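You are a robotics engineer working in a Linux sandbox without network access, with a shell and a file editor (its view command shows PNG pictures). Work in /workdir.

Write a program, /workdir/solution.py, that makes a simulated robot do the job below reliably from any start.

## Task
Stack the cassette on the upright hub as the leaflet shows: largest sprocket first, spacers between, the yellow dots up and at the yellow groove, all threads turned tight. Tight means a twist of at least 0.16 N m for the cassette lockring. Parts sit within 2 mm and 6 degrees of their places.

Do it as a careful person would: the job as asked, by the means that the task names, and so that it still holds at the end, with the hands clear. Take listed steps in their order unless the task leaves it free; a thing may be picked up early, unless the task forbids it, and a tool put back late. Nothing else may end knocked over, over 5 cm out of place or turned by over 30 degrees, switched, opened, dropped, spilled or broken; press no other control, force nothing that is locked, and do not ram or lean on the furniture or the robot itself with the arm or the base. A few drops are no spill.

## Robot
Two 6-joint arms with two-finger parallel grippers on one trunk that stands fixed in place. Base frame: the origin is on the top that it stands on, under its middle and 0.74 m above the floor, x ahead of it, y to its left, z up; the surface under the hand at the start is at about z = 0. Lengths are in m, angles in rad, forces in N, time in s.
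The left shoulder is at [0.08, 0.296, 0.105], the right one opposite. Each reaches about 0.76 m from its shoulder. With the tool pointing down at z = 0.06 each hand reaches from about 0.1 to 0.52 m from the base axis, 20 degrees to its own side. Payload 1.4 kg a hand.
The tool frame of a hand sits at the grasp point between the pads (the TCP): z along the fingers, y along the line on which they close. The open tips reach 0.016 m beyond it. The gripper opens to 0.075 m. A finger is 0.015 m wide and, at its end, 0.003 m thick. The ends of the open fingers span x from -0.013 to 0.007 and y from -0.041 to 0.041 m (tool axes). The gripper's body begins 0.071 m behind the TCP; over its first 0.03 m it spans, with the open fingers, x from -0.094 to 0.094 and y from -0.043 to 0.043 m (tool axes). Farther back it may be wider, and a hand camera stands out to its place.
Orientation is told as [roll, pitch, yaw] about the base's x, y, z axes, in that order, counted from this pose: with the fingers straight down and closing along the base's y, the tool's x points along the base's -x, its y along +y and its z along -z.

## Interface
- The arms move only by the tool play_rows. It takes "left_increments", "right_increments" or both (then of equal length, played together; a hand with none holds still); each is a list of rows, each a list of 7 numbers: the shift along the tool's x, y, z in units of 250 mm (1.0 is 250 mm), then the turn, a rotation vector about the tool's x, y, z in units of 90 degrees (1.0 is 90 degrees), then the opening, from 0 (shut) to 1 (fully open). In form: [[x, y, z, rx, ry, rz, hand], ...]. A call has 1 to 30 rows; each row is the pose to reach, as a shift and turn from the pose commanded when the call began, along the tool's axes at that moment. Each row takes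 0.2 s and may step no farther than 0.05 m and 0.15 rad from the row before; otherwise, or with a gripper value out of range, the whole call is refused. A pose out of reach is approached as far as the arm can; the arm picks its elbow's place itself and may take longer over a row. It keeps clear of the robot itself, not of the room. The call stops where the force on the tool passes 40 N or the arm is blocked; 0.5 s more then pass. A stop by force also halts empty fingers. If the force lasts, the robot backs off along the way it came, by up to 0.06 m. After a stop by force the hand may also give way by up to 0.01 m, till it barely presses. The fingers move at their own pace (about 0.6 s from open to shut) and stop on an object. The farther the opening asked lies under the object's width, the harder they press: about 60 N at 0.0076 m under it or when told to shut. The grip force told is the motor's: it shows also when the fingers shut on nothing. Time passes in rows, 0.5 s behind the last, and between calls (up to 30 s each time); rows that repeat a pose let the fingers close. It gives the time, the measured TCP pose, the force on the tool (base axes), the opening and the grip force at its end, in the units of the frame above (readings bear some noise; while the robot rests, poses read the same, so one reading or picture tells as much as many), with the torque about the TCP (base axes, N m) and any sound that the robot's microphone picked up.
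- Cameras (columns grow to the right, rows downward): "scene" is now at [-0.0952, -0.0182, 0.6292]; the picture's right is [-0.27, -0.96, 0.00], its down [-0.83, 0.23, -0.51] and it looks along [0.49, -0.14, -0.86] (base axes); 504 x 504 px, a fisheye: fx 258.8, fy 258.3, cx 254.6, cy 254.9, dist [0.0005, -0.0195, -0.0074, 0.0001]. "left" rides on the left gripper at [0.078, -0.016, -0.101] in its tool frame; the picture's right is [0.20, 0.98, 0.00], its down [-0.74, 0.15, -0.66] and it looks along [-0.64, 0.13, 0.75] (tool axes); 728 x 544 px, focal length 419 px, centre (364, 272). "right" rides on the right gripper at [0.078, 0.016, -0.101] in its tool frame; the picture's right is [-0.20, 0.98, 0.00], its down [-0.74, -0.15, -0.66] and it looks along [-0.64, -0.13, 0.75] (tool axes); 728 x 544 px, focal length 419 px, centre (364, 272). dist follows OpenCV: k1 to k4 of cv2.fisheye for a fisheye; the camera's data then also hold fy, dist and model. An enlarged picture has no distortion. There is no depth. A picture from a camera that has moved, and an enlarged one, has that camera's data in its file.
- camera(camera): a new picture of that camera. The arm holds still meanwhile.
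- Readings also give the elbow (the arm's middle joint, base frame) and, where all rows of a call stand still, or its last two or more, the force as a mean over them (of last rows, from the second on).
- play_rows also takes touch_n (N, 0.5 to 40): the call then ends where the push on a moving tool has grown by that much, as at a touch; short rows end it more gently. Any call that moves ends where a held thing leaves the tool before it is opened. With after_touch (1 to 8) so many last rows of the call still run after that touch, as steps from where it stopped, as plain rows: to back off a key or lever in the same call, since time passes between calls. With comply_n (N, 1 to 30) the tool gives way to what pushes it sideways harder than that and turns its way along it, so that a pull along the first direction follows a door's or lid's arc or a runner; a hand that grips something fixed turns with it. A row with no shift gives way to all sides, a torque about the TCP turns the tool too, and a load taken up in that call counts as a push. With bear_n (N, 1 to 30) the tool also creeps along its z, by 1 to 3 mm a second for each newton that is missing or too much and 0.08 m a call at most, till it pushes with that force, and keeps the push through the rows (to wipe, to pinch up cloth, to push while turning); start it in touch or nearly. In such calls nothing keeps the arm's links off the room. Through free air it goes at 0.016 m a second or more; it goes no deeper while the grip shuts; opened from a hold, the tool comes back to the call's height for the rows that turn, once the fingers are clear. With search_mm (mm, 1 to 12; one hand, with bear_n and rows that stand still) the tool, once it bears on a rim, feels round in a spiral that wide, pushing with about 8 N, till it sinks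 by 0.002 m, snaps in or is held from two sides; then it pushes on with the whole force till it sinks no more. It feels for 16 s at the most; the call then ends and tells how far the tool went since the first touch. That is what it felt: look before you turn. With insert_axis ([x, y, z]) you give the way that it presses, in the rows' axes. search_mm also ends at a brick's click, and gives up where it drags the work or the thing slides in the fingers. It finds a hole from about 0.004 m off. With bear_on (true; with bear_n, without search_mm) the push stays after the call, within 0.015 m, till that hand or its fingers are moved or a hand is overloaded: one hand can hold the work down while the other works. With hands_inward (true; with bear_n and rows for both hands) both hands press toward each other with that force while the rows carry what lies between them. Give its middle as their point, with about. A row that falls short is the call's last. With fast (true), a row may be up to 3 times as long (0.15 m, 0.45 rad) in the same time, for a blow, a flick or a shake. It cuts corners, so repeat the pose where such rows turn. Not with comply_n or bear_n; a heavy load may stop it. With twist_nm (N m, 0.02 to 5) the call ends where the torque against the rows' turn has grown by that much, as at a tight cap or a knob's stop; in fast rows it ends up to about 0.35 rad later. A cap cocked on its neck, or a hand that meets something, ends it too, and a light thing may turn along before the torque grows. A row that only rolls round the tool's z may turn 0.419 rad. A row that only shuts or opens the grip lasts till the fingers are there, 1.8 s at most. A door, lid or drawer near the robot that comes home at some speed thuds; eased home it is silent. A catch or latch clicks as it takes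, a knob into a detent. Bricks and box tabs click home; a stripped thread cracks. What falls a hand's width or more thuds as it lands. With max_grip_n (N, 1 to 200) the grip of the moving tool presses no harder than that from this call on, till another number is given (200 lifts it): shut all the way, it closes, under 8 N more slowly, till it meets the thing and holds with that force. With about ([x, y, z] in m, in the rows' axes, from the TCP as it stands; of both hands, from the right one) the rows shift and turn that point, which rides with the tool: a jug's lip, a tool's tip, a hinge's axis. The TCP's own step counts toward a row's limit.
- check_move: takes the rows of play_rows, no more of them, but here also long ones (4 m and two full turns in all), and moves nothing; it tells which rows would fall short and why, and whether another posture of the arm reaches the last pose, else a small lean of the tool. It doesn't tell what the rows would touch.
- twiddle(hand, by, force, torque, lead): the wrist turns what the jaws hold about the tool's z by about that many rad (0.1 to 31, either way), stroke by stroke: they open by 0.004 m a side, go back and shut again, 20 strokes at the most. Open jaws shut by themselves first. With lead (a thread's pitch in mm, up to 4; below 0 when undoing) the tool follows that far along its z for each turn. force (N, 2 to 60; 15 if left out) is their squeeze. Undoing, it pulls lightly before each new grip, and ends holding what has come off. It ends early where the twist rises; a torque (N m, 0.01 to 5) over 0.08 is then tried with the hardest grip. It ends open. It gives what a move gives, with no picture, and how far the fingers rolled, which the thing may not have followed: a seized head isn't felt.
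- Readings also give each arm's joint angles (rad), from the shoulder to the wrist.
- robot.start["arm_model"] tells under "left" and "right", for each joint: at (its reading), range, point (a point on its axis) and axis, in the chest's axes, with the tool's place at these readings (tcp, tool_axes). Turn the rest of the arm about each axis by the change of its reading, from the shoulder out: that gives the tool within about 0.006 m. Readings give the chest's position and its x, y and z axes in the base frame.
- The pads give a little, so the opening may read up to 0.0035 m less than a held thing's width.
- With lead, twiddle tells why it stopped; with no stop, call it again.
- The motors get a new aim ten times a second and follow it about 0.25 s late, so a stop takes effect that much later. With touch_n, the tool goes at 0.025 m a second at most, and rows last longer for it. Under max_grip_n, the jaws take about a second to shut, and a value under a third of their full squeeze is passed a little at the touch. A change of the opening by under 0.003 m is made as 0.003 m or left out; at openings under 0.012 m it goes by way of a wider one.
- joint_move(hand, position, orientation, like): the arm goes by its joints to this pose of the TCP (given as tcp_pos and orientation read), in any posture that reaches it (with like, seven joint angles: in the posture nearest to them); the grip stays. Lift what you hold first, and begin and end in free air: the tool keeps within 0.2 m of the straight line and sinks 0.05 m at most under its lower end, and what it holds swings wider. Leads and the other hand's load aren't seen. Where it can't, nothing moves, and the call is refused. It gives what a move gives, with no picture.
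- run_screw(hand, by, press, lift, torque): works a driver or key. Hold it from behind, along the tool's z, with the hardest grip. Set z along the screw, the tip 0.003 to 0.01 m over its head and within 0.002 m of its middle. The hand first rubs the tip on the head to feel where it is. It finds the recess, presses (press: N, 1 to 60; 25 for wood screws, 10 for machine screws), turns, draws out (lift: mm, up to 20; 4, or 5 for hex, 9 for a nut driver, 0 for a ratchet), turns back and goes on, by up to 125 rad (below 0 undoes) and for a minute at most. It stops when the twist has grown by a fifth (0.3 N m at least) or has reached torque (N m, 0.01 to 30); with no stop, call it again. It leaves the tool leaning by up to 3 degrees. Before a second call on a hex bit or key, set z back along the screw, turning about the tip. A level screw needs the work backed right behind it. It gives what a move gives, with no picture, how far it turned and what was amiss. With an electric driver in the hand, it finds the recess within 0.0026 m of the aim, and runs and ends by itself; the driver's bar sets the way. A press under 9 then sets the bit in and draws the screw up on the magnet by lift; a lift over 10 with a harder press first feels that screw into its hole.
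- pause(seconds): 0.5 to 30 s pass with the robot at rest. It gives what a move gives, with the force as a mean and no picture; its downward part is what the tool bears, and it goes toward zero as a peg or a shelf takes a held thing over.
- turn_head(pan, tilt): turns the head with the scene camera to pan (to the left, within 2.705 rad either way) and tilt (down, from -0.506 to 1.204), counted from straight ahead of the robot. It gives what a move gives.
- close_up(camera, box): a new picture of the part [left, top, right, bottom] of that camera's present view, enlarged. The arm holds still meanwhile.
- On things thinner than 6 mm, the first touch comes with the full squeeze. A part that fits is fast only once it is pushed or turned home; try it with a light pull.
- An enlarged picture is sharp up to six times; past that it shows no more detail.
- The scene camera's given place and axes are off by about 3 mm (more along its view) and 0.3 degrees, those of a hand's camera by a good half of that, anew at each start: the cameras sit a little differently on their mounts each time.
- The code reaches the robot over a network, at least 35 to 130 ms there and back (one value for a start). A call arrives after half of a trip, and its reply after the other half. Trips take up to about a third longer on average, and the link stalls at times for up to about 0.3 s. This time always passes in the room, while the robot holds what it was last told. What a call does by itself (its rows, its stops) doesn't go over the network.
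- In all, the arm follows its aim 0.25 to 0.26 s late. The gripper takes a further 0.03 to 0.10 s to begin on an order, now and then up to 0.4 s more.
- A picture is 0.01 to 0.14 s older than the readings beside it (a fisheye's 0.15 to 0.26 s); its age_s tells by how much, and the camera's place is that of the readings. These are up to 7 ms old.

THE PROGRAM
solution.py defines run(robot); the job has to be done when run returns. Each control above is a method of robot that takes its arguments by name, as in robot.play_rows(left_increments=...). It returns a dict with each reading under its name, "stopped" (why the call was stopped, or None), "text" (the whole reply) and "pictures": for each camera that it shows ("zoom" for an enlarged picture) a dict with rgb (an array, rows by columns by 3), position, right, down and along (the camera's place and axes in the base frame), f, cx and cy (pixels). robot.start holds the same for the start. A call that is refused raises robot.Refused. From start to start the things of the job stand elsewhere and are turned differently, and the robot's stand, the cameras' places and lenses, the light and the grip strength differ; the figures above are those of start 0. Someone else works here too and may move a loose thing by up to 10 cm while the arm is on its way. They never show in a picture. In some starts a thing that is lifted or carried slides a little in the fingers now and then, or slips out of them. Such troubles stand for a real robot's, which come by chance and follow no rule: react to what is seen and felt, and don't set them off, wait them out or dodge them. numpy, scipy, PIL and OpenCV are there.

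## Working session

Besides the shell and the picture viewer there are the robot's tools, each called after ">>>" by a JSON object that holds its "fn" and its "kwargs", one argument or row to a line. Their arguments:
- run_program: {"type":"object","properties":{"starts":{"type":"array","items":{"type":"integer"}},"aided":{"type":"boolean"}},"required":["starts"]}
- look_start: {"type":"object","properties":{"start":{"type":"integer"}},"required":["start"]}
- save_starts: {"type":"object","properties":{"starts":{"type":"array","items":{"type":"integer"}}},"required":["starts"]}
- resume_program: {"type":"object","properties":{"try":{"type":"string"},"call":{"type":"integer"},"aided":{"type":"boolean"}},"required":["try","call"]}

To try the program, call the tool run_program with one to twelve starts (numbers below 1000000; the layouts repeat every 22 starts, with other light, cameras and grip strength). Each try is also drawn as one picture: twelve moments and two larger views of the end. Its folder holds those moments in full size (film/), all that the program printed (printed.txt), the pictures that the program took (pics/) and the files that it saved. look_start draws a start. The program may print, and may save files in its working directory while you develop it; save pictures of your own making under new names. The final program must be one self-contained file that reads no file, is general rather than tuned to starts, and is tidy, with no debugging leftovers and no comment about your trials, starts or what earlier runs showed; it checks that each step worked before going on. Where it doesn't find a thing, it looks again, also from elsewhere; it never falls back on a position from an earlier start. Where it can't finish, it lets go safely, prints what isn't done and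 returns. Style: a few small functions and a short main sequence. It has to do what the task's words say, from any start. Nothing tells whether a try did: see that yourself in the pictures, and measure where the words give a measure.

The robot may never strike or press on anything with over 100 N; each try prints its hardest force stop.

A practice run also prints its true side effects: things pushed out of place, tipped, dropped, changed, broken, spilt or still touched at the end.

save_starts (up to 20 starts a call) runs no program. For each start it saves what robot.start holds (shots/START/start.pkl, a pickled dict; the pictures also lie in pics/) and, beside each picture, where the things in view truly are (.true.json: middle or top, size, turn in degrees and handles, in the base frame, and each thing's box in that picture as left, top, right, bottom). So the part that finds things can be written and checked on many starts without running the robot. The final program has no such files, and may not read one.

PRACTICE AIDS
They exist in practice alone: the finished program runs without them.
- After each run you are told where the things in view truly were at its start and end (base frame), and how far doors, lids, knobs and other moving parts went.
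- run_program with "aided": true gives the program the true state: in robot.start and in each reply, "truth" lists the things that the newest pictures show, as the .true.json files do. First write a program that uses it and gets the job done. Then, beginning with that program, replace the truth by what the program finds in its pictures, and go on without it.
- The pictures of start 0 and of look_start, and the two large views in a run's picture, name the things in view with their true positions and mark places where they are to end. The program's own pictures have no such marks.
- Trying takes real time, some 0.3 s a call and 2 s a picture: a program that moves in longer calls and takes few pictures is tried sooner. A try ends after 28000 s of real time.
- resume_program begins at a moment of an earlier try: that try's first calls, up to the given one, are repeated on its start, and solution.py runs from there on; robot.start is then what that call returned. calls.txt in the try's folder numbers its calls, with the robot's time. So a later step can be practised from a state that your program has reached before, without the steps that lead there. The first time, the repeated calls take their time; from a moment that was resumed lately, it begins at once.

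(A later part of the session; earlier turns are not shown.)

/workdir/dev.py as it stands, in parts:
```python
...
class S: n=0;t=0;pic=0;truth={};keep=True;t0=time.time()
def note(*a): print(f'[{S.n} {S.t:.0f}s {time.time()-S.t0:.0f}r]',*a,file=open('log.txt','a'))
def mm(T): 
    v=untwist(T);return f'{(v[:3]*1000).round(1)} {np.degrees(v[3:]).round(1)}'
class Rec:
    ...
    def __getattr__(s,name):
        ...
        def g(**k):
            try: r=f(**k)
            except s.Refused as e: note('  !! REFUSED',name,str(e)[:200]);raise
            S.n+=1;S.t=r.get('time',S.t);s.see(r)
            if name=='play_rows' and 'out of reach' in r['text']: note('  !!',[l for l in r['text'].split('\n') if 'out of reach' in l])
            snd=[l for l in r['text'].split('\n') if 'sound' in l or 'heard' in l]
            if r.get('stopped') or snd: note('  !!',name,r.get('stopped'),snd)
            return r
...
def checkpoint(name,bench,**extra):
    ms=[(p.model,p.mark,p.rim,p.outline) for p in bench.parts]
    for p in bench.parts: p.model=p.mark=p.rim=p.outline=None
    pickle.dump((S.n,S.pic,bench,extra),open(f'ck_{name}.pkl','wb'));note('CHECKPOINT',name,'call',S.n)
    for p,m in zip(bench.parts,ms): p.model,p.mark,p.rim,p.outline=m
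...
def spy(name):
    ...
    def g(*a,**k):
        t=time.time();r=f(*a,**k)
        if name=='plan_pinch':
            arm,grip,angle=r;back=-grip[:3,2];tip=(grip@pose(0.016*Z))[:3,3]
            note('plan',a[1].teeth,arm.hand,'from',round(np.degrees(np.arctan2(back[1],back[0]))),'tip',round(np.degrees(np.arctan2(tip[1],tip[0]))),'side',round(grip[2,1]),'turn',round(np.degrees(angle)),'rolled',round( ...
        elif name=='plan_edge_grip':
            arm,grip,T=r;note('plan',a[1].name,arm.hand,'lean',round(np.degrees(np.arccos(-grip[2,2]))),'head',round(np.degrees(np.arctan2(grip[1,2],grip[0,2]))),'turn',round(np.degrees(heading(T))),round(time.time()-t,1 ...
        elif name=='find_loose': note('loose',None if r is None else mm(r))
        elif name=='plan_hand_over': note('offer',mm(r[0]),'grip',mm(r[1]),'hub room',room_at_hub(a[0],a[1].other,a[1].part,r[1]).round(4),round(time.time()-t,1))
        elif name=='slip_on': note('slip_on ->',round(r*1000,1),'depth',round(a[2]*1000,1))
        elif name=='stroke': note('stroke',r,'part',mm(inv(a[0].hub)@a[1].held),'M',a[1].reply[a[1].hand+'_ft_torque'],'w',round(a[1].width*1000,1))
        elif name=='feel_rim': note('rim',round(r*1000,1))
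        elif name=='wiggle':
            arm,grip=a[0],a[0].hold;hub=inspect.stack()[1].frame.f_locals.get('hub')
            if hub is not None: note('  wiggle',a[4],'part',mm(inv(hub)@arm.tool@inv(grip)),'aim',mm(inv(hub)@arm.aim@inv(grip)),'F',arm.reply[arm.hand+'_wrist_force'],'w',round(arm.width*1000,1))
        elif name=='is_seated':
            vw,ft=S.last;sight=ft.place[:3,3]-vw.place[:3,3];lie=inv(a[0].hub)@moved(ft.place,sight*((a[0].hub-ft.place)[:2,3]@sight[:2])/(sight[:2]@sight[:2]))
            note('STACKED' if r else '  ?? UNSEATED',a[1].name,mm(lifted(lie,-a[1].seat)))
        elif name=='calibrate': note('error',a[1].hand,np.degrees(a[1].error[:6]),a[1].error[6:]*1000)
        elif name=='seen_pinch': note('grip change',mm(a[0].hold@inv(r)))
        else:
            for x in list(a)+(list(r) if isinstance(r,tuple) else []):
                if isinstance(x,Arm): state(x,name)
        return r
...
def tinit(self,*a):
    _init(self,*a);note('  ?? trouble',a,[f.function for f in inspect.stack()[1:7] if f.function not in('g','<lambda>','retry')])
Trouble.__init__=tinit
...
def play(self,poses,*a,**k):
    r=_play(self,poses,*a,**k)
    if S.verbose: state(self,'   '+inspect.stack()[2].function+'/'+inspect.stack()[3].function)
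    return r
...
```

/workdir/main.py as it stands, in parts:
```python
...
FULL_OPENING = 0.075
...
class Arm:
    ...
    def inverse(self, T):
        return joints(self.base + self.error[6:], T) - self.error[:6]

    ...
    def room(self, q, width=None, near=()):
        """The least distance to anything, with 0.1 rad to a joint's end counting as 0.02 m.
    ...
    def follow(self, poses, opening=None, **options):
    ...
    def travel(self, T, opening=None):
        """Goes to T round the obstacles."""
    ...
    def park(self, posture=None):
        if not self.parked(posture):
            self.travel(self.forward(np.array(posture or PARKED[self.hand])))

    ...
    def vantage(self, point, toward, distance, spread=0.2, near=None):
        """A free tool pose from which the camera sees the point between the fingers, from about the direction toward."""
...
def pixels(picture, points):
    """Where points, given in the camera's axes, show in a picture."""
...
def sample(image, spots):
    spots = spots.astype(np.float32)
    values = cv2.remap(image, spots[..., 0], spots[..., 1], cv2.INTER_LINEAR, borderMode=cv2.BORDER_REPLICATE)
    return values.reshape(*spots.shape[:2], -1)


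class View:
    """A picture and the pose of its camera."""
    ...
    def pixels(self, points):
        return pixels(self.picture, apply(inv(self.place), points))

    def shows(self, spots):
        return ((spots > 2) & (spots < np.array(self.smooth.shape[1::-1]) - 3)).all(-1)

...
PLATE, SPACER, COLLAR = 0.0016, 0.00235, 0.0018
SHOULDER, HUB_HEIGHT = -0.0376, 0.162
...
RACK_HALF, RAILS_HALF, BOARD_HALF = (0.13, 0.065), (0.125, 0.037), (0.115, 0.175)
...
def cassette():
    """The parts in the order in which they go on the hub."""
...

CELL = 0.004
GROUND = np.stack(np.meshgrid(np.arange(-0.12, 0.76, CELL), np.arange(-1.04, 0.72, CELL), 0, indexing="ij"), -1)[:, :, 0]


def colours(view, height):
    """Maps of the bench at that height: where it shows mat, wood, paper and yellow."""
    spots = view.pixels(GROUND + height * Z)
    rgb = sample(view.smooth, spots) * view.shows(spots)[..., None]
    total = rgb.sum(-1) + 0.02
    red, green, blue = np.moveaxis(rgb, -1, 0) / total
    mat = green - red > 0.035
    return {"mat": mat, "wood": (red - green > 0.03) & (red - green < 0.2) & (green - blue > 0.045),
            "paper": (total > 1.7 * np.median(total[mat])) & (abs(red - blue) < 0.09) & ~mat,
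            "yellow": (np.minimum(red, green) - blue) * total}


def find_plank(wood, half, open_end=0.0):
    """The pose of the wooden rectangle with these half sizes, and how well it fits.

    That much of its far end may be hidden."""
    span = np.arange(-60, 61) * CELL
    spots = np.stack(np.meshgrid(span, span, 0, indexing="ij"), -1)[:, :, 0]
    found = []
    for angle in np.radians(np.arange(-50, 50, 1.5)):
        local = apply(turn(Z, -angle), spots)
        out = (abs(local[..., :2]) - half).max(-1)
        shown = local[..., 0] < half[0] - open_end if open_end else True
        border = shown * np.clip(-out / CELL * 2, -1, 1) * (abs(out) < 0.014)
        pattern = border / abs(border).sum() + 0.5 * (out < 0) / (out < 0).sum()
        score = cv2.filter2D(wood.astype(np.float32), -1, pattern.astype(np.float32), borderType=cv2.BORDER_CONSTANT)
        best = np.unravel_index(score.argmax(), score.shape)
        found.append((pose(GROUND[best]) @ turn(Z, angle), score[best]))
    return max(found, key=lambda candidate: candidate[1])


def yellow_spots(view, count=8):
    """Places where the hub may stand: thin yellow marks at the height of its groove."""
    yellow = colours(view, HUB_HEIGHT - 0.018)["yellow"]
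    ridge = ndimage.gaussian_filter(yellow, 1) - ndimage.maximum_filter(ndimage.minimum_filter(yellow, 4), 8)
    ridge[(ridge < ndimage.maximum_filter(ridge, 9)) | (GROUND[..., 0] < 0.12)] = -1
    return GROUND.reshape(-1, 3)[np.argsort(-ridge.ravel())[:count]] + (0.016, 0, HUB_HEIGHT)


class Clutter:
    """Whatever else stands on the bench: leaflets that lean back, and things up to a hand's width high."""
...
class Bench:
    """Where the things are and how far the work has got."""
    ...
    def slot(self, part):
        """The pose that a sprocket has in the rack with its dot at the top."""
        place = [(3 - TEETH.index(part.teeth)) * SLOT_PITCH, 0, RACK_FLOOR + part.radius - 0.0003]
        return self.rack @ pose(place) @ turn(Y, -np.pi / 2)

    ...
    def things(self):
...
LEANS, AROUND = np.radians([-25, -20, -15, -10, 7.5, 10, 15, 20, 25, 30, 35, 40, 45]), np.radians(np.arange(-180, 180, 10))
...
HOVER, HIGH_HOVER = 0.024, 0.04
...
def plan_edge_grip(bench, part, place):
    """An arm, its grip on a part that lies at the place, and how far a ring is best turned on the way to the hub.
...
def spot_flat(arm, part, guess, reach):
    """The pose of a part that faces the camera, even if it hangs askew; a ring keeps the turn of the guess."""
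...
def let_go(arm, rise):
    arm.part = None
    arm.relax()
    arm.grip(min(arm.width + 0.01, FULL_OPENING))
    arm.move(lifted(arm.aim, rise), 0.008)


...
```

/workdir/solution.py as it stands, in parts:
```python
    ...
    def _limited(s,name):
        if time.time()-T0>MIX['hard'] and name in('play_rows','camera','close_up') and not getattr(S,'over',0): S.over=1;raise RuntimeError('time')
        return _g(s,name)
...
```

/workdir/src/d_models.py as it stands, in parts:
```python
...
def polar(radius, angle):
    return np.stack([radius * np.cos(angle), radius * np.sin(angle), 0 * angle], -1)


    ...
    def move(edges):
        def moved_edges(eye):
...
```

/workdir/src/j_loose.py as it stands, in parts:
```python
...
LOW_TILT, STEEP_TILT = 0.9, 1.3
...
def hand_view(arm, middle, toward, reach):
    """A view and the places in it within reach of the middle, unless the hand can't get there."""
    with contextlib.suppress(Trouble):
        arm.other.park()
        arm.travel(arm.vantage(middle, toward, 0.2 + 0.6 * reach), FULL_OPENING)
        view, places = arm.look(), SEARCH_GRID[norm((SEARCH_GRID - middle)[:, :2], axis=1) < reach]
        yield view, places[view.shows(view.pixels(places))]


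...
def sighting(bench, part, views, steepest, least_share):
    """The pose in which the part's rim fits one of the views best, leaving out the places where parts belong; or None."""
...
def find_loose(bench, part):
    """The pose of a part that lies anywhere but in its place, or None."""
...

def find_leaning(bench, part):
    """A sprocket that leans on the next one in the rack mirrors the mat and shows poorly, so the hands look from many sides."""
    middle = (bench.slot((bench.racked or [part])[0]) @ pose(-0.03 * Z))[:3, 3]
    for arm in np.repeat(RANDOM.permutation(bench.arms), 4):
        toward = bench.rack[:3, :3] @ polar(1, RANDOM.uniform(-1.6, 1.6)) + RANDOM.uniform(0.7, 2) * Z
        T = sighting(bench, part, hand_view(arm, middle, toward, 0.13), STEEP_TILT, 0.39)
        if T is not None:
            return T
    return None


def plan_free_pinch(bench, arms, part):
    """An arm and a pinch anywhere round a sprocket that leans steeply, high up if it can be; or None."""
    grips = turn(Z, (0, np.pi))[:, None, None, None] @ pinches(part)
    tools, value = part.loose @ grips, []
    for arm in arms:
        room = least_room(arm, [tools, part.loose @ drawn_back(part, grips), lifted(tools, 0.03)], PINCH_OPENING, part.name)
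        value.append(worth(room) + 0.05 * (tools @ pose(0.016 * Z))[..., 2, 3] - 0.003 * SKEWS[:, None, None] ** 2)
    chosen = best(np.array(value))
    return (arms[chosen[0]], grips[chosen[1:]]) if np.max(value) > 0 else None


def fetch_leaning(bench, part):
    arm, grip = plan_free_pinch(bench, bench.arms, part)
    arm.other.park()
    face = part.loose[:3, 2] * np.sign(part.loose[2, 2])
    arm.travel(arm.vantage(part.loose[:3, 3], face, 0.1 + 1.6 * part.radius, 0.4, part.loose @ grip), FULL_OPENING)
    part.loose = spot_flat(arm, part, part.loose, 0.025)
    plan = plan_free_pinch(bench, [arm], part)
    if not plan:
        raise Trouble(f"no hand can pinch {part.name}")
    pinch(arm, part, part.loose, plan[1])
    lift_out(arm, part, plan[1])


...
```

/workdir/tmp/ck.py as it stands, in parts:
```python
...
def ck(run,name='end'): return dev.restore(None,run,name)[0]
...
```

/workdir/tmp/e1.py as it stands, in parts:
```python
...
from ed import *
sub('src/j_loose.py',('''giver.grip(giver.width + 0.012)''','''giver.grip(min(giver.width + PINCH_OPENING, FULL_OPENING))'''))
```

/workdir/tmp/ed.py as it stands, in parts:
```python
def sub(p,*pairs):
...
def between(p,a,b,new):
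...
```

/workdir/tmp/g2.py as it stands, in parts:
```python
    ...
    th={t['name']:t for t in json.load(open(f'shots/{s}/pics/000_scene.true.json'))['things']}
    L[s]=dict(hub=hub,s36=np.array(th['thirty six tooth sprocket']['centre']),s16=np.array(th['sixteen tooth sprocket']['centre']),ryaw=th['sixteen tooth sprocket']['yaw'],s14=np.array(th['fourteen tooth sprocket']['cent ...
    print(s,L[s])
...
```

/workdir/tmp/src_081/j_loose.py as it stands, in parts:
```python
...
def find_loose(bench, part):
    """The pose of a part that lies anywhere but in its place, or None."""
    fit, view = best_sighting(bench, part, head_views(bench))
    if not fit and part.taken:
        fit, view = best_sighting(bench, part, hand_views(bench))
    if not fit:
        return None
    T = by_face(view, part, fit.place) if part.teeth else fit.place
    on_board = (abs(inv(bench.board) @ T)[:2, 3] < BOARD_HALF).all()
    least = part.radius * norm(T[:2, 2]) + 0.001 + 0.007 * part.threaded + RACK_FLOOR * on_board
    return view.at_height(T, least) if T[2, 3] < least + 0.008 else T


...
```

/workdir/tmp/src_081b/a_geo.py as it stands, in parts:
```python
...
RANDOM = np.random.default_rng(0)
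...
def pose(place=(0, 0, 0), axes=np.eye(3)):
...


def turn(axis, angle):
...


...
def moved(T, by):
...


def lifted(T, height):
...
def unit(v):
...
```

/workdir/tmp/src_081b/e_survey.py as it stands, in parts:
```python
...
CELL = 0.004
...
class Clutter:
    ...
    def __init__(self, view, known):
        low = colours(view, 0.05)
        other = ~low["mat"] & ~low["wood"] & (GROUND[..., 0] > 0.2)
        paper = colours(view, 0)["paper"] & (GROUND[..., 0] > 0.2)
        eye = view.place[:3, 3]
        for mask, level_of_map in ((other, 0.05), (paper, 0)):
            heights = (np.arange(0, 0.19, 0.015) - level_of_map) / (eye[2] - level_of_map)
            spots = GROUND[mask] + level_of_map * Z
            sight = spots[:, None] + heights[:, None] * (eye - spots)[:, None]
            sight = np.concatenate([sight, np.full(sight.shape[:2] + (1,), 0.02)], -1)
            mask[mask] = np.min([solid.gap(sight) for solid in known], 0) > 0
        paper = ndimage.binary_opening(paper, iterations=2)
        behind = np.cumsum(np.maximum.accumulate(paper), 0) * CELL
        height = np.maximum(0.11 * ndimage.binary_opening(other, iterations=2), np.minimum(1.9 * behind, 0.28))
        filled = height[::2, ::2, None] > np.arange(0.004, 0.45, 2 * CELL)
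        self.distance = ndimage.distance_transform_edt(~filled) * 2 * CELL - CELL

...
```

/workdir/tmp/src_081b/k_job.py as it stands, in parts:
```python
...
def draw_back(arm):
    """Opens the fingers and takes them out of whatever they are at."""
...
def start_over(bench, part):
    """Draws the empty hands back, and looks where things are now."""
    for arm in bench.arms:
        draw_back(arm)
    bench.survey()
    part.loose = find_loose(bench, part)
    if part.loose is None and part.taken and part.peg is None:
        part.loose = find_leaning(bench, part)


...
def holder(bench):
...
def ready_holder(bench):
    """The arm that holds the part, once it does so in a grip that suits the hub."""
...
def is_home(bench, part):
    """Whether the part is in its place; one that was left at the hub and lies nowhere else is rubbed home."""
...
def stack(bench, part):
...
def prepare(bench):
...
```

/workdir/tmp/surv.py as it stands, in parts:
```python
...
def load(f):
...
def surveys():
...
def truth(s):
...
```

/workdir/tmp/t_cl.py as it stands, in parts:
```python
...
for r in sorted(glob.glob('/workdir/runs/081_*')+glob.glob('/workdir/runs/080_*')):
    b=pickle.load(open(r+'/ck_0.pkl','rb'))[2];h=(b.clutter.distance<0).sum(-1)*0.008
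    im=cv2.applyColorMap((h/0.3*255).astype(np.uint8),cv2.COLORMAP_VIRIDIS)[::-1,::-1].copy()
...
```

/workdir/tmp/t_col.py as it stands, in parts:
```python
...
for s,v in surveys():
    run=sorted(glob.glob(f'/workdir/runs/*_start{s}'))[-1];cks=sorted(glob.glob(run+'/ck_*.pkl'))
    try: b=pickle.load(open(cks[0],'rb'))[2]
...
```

```bash
cd /workdir && cp main.py tmp/main_old.py && python3 - <<'E'
import sys; sys.path.insert(0,'tmp')
from ed import *
between('src/e_survey.py',"def colours(","def find_plank(",'''def balanced(rgb):
    """The colours with the cast taken out, going by the mat, which is the greenest thing."""
    greenness = (rgb[..., 1] - rgb[..., 0]) / (rgb.sum(-1) + 0.1)
    return rgb * MAT_COLOUR / np.median(rgb[greenness > np.quantile(greenness, 0.75)], 0)


def colours(view, height):
    """Maps of the bench at that height: where it shows mat, wood, paper and yellow."""
    spots = view.pixels(GROUND + height * Z)
    rgb = balanced(sample(view.smooth, spots) * view.shows(spots)[..., None])
    total = rgb.sum(-1) + 0.02
    red, green, blue = np.moveaxis(rgb, -1, 0) / total
    mat = green - red > 0.035
    return {"mat": mat, "wood": (red - green > 0.04) & (red - green < 0.2) & (green - blue > 0.045),
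            "paper": (total > 1.15) & (abs(red - blue) < 0.09) & ~mat,
            "yellow": (np.minimum(red, green) - blue) * total}


''')
sub('src/e_survey.py',("CELL = 0.004\n","CELL, MAT_COLOUR = 0.004, (0.2, 0.27, 0.215)\n"))
E
python3 build.py; cat > tmp/t_col2.py <<'E'
from surv import *
import main_old as old,time
rows=[];ims=[];part=int(sys.argv[1])
for n,(s,v) in enumerate(surveys()):
    if n%2!=part or n>=72: continue
    run=sorted(glob.glob(f'/workdir/runs/*_start{s}'))[-1];cks=sorted(glob.glob(run+'/ck_*.pkl'))
    try: b=pickle.load(open(run+'/ck_0.pkl' if os.path.exists(run+'/ck_0.pkl') else cks[0],'rb'))[2]
    except Exception: continue
    o=[s,s%22]
    for M in (old,main):
        wood=M.colours(v,0.012)['wood'];r,rm=M.find_plank(wood,RACK_HALF,0.06);bo,bm=M.find_plank(wood,BOARD_HALF)
        k=norm(M.yellow_spots(v)-b.hub[:3,3],axis=1);o+=[rm,bm,1000*norm((r-b.rack)[:2,3]),1000*norm((bo-b.board)[:2,3]),np.argmax(k<0.02) if k.min()<0.02 else 9]
    rows.append(o)
    if n<24:
        for x,q in zip(b.parts,cassette()): x.__dict__.update(q.__dict__)
        b.racked=[p for p in b.parts if p.peg is None];b.stacked=[]
        h=(Clutter(v,[so for _,so in b.things()]).distance<0).sum(-1)*0.008
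        im=cv2.applyColorMap((h/0.3*255).astype(np.uint8),cv2.COLORMAP_VIRIDIS)[::-1,::-1].copy()
        im=cv2.resize(im,None,fx=1.7,fy=1.7,interpolation=cv2.INTER_NEAREST);cv2.putText(im,f'{s} L{s%22}',(3,im.shape[0]-6),0,.6,(0,255,255),1);ims.append(np.pad(im,((2,2),(2,2),(0,0)),constant_values=255))
pickle.dump((rows,ims),open(f'col{part}.pkl','wb'))
E
cd tmp; export OMP_NUM_THREADS=1 OPENBLAS_NUM_THREADS=1; time (timeout 200 python3 t_col2.py 0 & timeout 200 python3 t_col2.py 1; wait); python3 - <<'E'
import pickle,numpy as np,cv2
np.set_printoptions(precision=2,suppress=True,linewidth=200)
a,b=[pickle.load(open(f'/workdir/tmp/col{i}.pkl','rb')) for i in (0,1)];R=np.array(a[0]+b[0]);ims=a[1]+b[1]
print(len(R));print(np.percentile(R[:,2:],[0,5,50,95,100],axis=0));print(R[(R[:,7:9].min(1)<0.75)|(R[:,9:11].max(1)>8)|(R[:,11]>0)])
while len(ims)%4: ims.append(0*ims[0])
cv2.imwrite('/workdir/tmp/a.png',np.vstack([np.hstack(ims[i:i+4]) for i in range(0,len(ims),4)]))
E
```

```text
66
[[0.8  0.69 0.   0.   0.   0.91 0.78 0.   0.   0.  ]
 [0.85 0.72 0.   0.   0.   0.92 0.79 0.   0.   0.  ]
 [0.94 0.8  0.   0.   0.   0.94 0.82 0.   0.   0.  ]
 [0.96 0.88 5.42 0.   0.   0.96 0.85 5.42 4.   0.  ]
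 [0.98 0.9  9.86 0.   0.   0.98 0.86 9.86 5.66 0.  ]]
[[440.     0.     0.93   0.82   9.86   0.     0.     0.92   0.79   9.86   0.     0.  ]]
real	0m53.625s
user	1m44.298s
sys	0m1.305s
```

View /workdir/tmp/a.png

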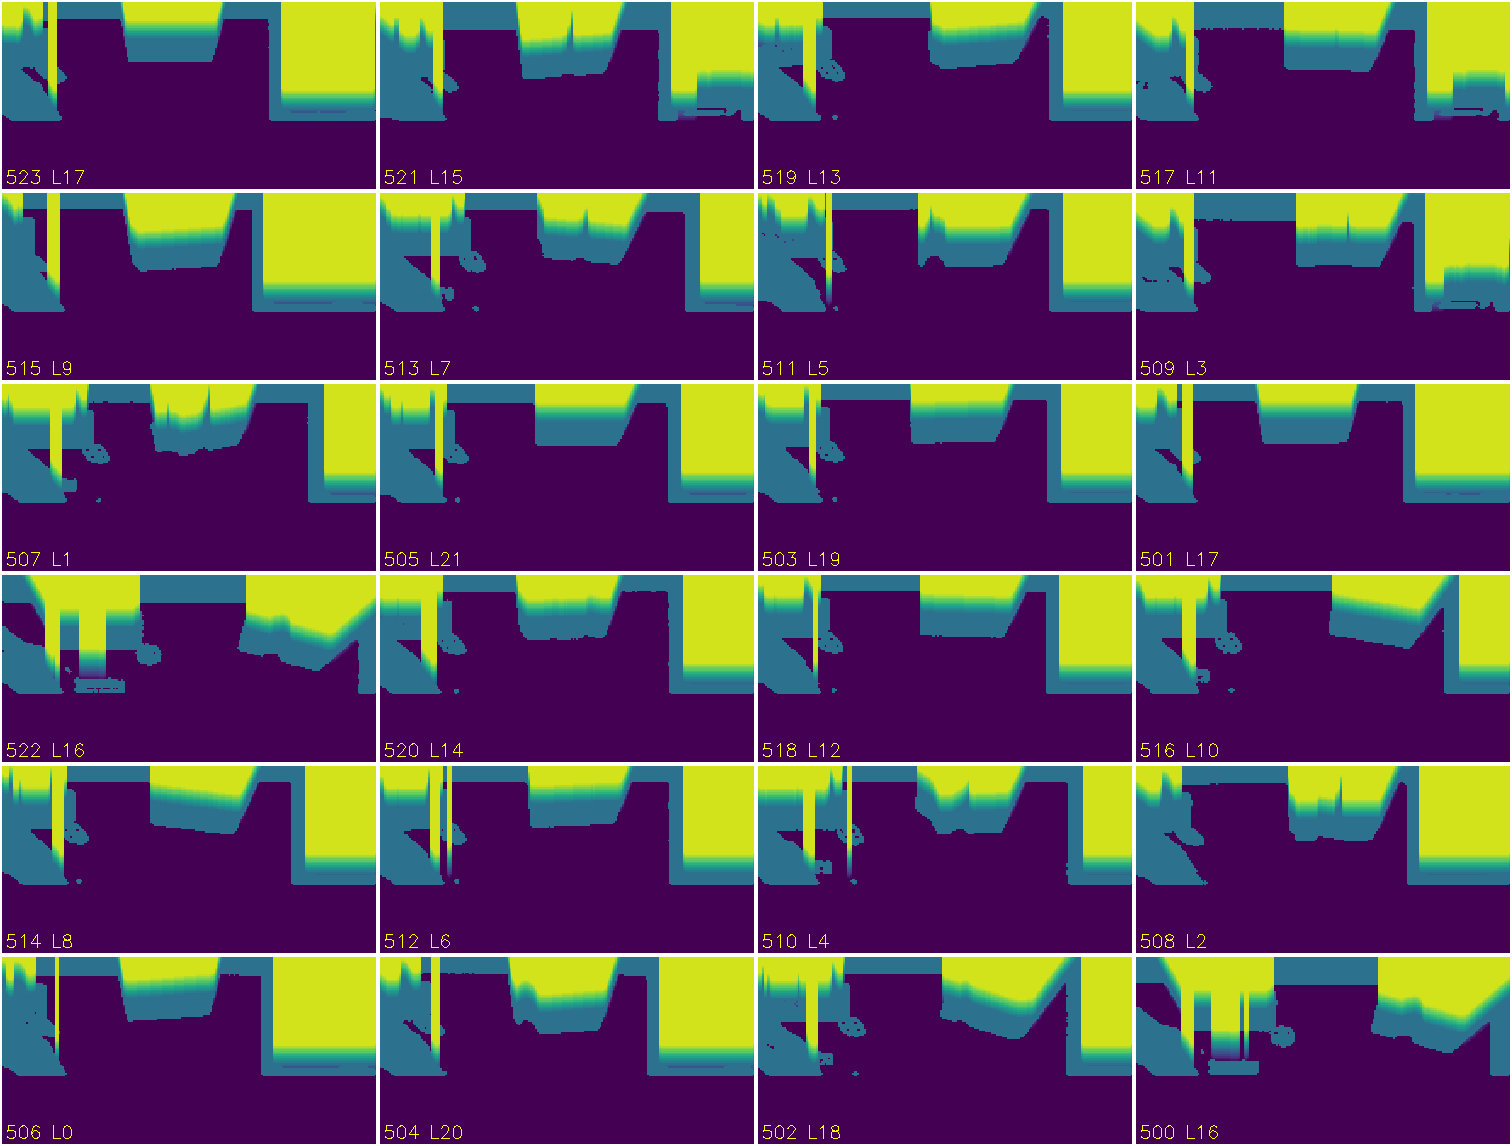

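```bash
cd /workdir && python3 - <<'E'
import sys; sys.path.insert(0,'tmp')
from ed import *
sub('src/e_survey.py',("""        paper = ndimage.binary_opening(paper, iterations=2)
        behind = np.cumsum(np.maximum.accumulate(paper), 0) * CELL
""","""        sheets = ndimage.binary_opening(ndimage.uniform_filter(1.0 * paper, 25) > 0.4, iterations=4)
        paper = ndimage.binary_opening(paper & ndimage.binary_dilation(sheets, iterations=12), iterations=2)
        behind = np.cumsum(np.maximum.accumulate(paper), 0) * CELL
"""))
E
python3 build.py; cat > tmp/t_cl.py <<'E'
from surv import *
ims=[]
for n,(s,v) in enumerate(surveys()):
    if n>=48: break
    run=sorted(glob.glob(f'/workdir/runs/*_start{s}'))[-1];cks=sorted(glob.glob(run+'/ck_*.pkl'))
    try: b=pickle.load(open(run+'/ck_0.pkl' if os.path.exists(run+'/ck_0.pkl') else cks[0],'rb'))[2]
    except Exception: continue
    for x,q in zip(b.parts,cassette()): x.__dict__.update(q.__dict__)
    b.racked=[p for p in b.parts if p.peg is None];b.stacked=[]
    h=(Clutter(v,[so for _,so in b.things()]).distance<0).sum(-1)*0.008
    im=cv2.applyColorMap((h/0.3*255).astype(np.uint8),cv2.COLORMAP_VIRIDIS)[::-1,::-1][:85].copy()
    im=cv2.resize(im,None,fx=1.2,fy=1.2,interpolation=cv2.INTER_NEAREST);cv2.putText(im,f'{s} L{s%22}',(3,im.shape[0]-4),0,.45,(0,255,255),1);ims.append(np.pad(im,((2,2),(2,2),(0,0)),constant_values=255))
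while len(ims)%6: ims.append(0*ims[0])
cv2.imwrite('/workdir/tmp/a.png',np.vstack([np.hstack(ims[i:i+6]) for i in range(0,len(ims),6)]))
E
cd tmp; OMP_NUM_THREADS=1 OPENBLAS_NUM_THREADS=1 timeout 200 python3 t_cl.py
```

```text
(no output)
```

View /workdir/tmp/a.png

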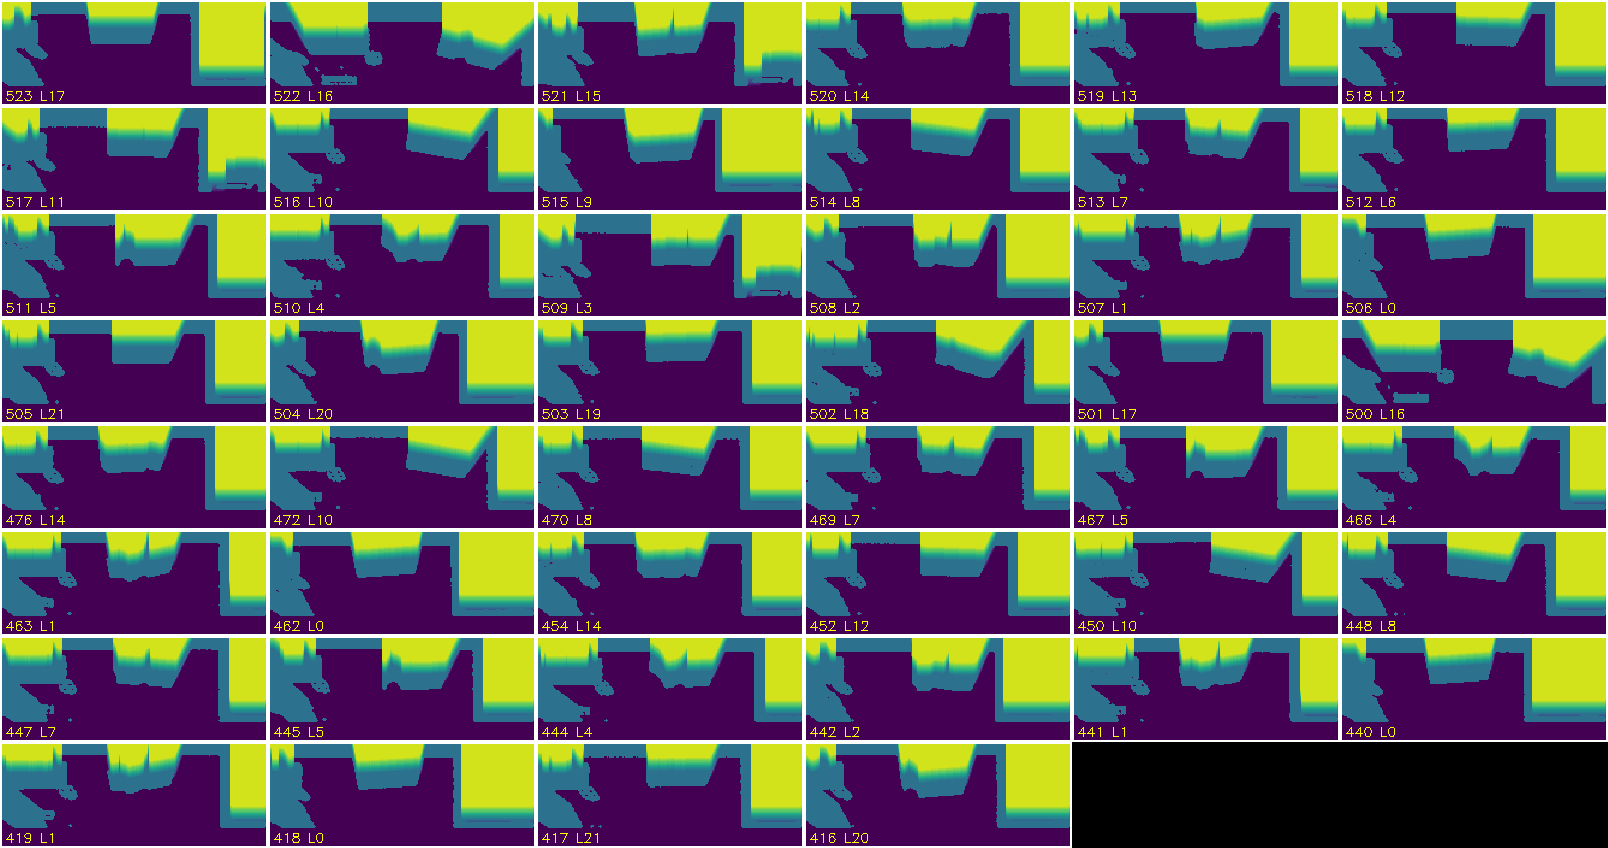

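```bash
cd /workdir && python3 - <<'E'
import sys; sys.path.insert(0,'tmp')
from ed import *
sub('src/j_loose.py',("""    arm.travel(arm.vantage(part.loose[:3, 3], face, 0.1 + 1.6 * part.radius, 0.4, part.loose @ grip), FULL_OPENING)
    part.loose = spot_flat(arm, part, part.loose, 0.025)
""","""    with contextlib.suppress(Trouble):
        arm.travel(arm.vantage(part.loose[:3, 3], face, 0.1 + 1.6 * part.radius, 0.4, part.loose @ grip), FULL_OPENING)
        part.loose = spot_flat(arm, part, part.loose, 0.025)
"""))
between('src/j_loose.py',"def find_leaning(","def plan_free_pinch(",'''def find_leaning(bench, part):
    """A part that leans steeply shows poorly, so the hands look round the place that it came from, from many sides."""
    home = bench.slot((bench.racked or [part])[0]) @ pose(-0.03 * Z) if part.peg is None else bench.board @ part.peg
    for arm in np.repeat(RANDOM.permutation(bench.arms), 4):
        toward = bench.rack[:3, :3] @ polar(1, RANDOM.uniform(-1.6, 1.6)) + RANDOM.uniform(0.7, 2) * Z
        T = sighting(bench, part, hand_view(arm, home[:3, 3], toward, 0.13), STEEP_TILT, 0.39 if part.teeth else 0.6)
        if T is not None:
            return T
    return None


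''')
sub('src/k_job.py',(" and part.taken and part.peg is None:"," and part.taken:"))
E
python3 build.py; cat > tmp/sol_jug.py <<'E'
import sys; sys.path.insert(0,'/workdir')
from dev import *
import traceback,json
NAMES={14:'fourteen tooth sprocket',12:'twelve tooth sprocket',11:'eleven tooth sprocket',0:'cassette lockring'}
rng=np.random.default_rng();T0=time.time();LIMIT,HARD=1150,1450
_fetch=main.fetch;done={}
def fetch(b,part):
    _fetch(b,part)
    if done.get(part.name,0)<1:
        done[part.name]=done.get(part.name,0)+1;arm=holder(b);got=[];arm.follow=lambda poses,*a,**k:got.extend(poses)
        try: arm.travel(lifted(b.hub,HIGH_HOVER)@arm.hold)
        except Trouble: pass
        finally: del arm.follow
        k=int(rng.integers(0,max(2,min(len(got)-5,6))))
        if k: arm.follow(got[:k])
        else: arm.move(moved(arm.aim,np.r_[rng.normal(0,0.008,2),0]))
        note('DROP',part.name,'row',k,'of',len(got),mm(arm.held));arm.part=None;arm.play([arm.aim]*2,min(arm.width+0.012,0.075));raise Dropped
main.fetch=fetch
def wrap(name):
    f=getattr(main,name)
    def fl(b,part):
        r=f(b,part);t=S.truth.get(NAMES[part.teeth])
        note('LOOSE',name[5:9],None if r is None else ((r[:3,3]*1000).round(),round(np.degrees(np.arccos(r[2,2])))),'dot',part.dot_known,t and (t['centre'],t['tilt']));checkpoint(f'l{S.n}',b);return r
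    setattr(main,name,fl)
wrap('find_loose');wrap('find_leaning')
_bs=main.beside_stack
def bs(b,view,part,points):
    ok=_bs(b,view,part,points);eye=view.place[:3,3];d=unit(points-eye)
    for p in b.racked: ok=ok&(norm(np.cross(b.slot(p)[:3,3]-eye,d),axis=-1)>p.radius+0.004)
    return ok
main.beside_stack=bs
_g=Rec.__getattr__
def _limited(s,name):
    if time.time()-T0>HARD and name in('play_rows','camera','close_up'): raise RuntimeError('time')
    return _g(s,name)
Rec.__getattr__=_limited
def run(robot):
    b=Bench(Rec(robot));S.keep=False
    prepare(b)
    small=[b.parts[i] for i in (14,16,18)];ring=b.parts[19]
    for p in b.racked: p.model=p.mark=p.rim=p.outline=None
    z=SHOULDER
    for p in small: p.seat=z+(COLLAR if p.teeth==11 else PLATE/2);z+=PLATE
    b.parts=small+[ring];order=list(b.parts)
    if rng.random()<0.5: order=[ring]+small
    for part in order:
        if time.time()-T0>LIMIT: break
        try:
            if part is not ring: stack(b,part);continue
            for _ in range(3):
                try:
                    main.fetch(b,part);arm=ready_holder(b);note('STACKED (ready)',part.name)
                    T=lifted(b.board@part.peg,0.004)@turn(Z,AROUND)@arm.hold;T=T[arm.room(arm.inverse(T),None,('board',)).argmax()]
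                    arm.other.park();arm.travel(lifted(T,0.03));arm.move(T,0.005);let_go(arm,0.03);part.loose=None;break
                except Dropped: is_home(b,part)
        except Exception as e:
            note('TROUBLE',repr(e),[(x.name,x.lineno) for x in traceback.extract_tb(e.__traceback__) if x.name not in('g','<lambda>','retry')][1:]);checkpoint('end',b)
            if isinstance(e,RuntimeError) and 'time' in str(e): return
            for a in b.arms: draw_back(a)
E
cp tmp/sol_jug.py solution.py; grep -n "class Trouble\|class Dropped" -A2 src/a_geo.py; export OMP_NUM_THREADS=1 OPENBLAS_NUM_THREADS=1; cd tmp; cat > t516c.py <<'E'
from ck import *
import json,main
from PIL import Image
def pic(run,n):
    f=glob.glob(f'/workdir/runs/{run}*/pics/{n:03d}_*.json')[0];p=json.load(open(f));p['rgb']=np.array(Image.open(f[:-4]+'png'));return p
View.find=dev._find;View.fit=dev._fit
b=ck('081_start516');part=b.parts[18];part.loose=None;part.taken=True
for a in b.arms: a.barred=[]
it=iter(range(778,799));b.look=lambda *a:View(pic('081_start516',next(it)));t=time.time()
T=main.find_loose(b,part);print(T[:3,3],np.degrees(np.arccos(T[2,2])),part.dot_known,time.time()-t);part.loose=T
arm,grip,_=main.plan_edge_grip(b,part,T);print(arm.hand,(T@grip)[:3,2])
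E
timeout 100 python3 t516c.py
```

```text
15:class Trouble(Exception):
16-    """A step did not work."""
17-
--
19:class Dropped(Exception):
20-    """A part has left the hand."""
21-
[ 0.26 -0.47  0.02] 153.01606001984493 False 5.9767444133758545
right [ 0.02  0.03 -1.  ]
```

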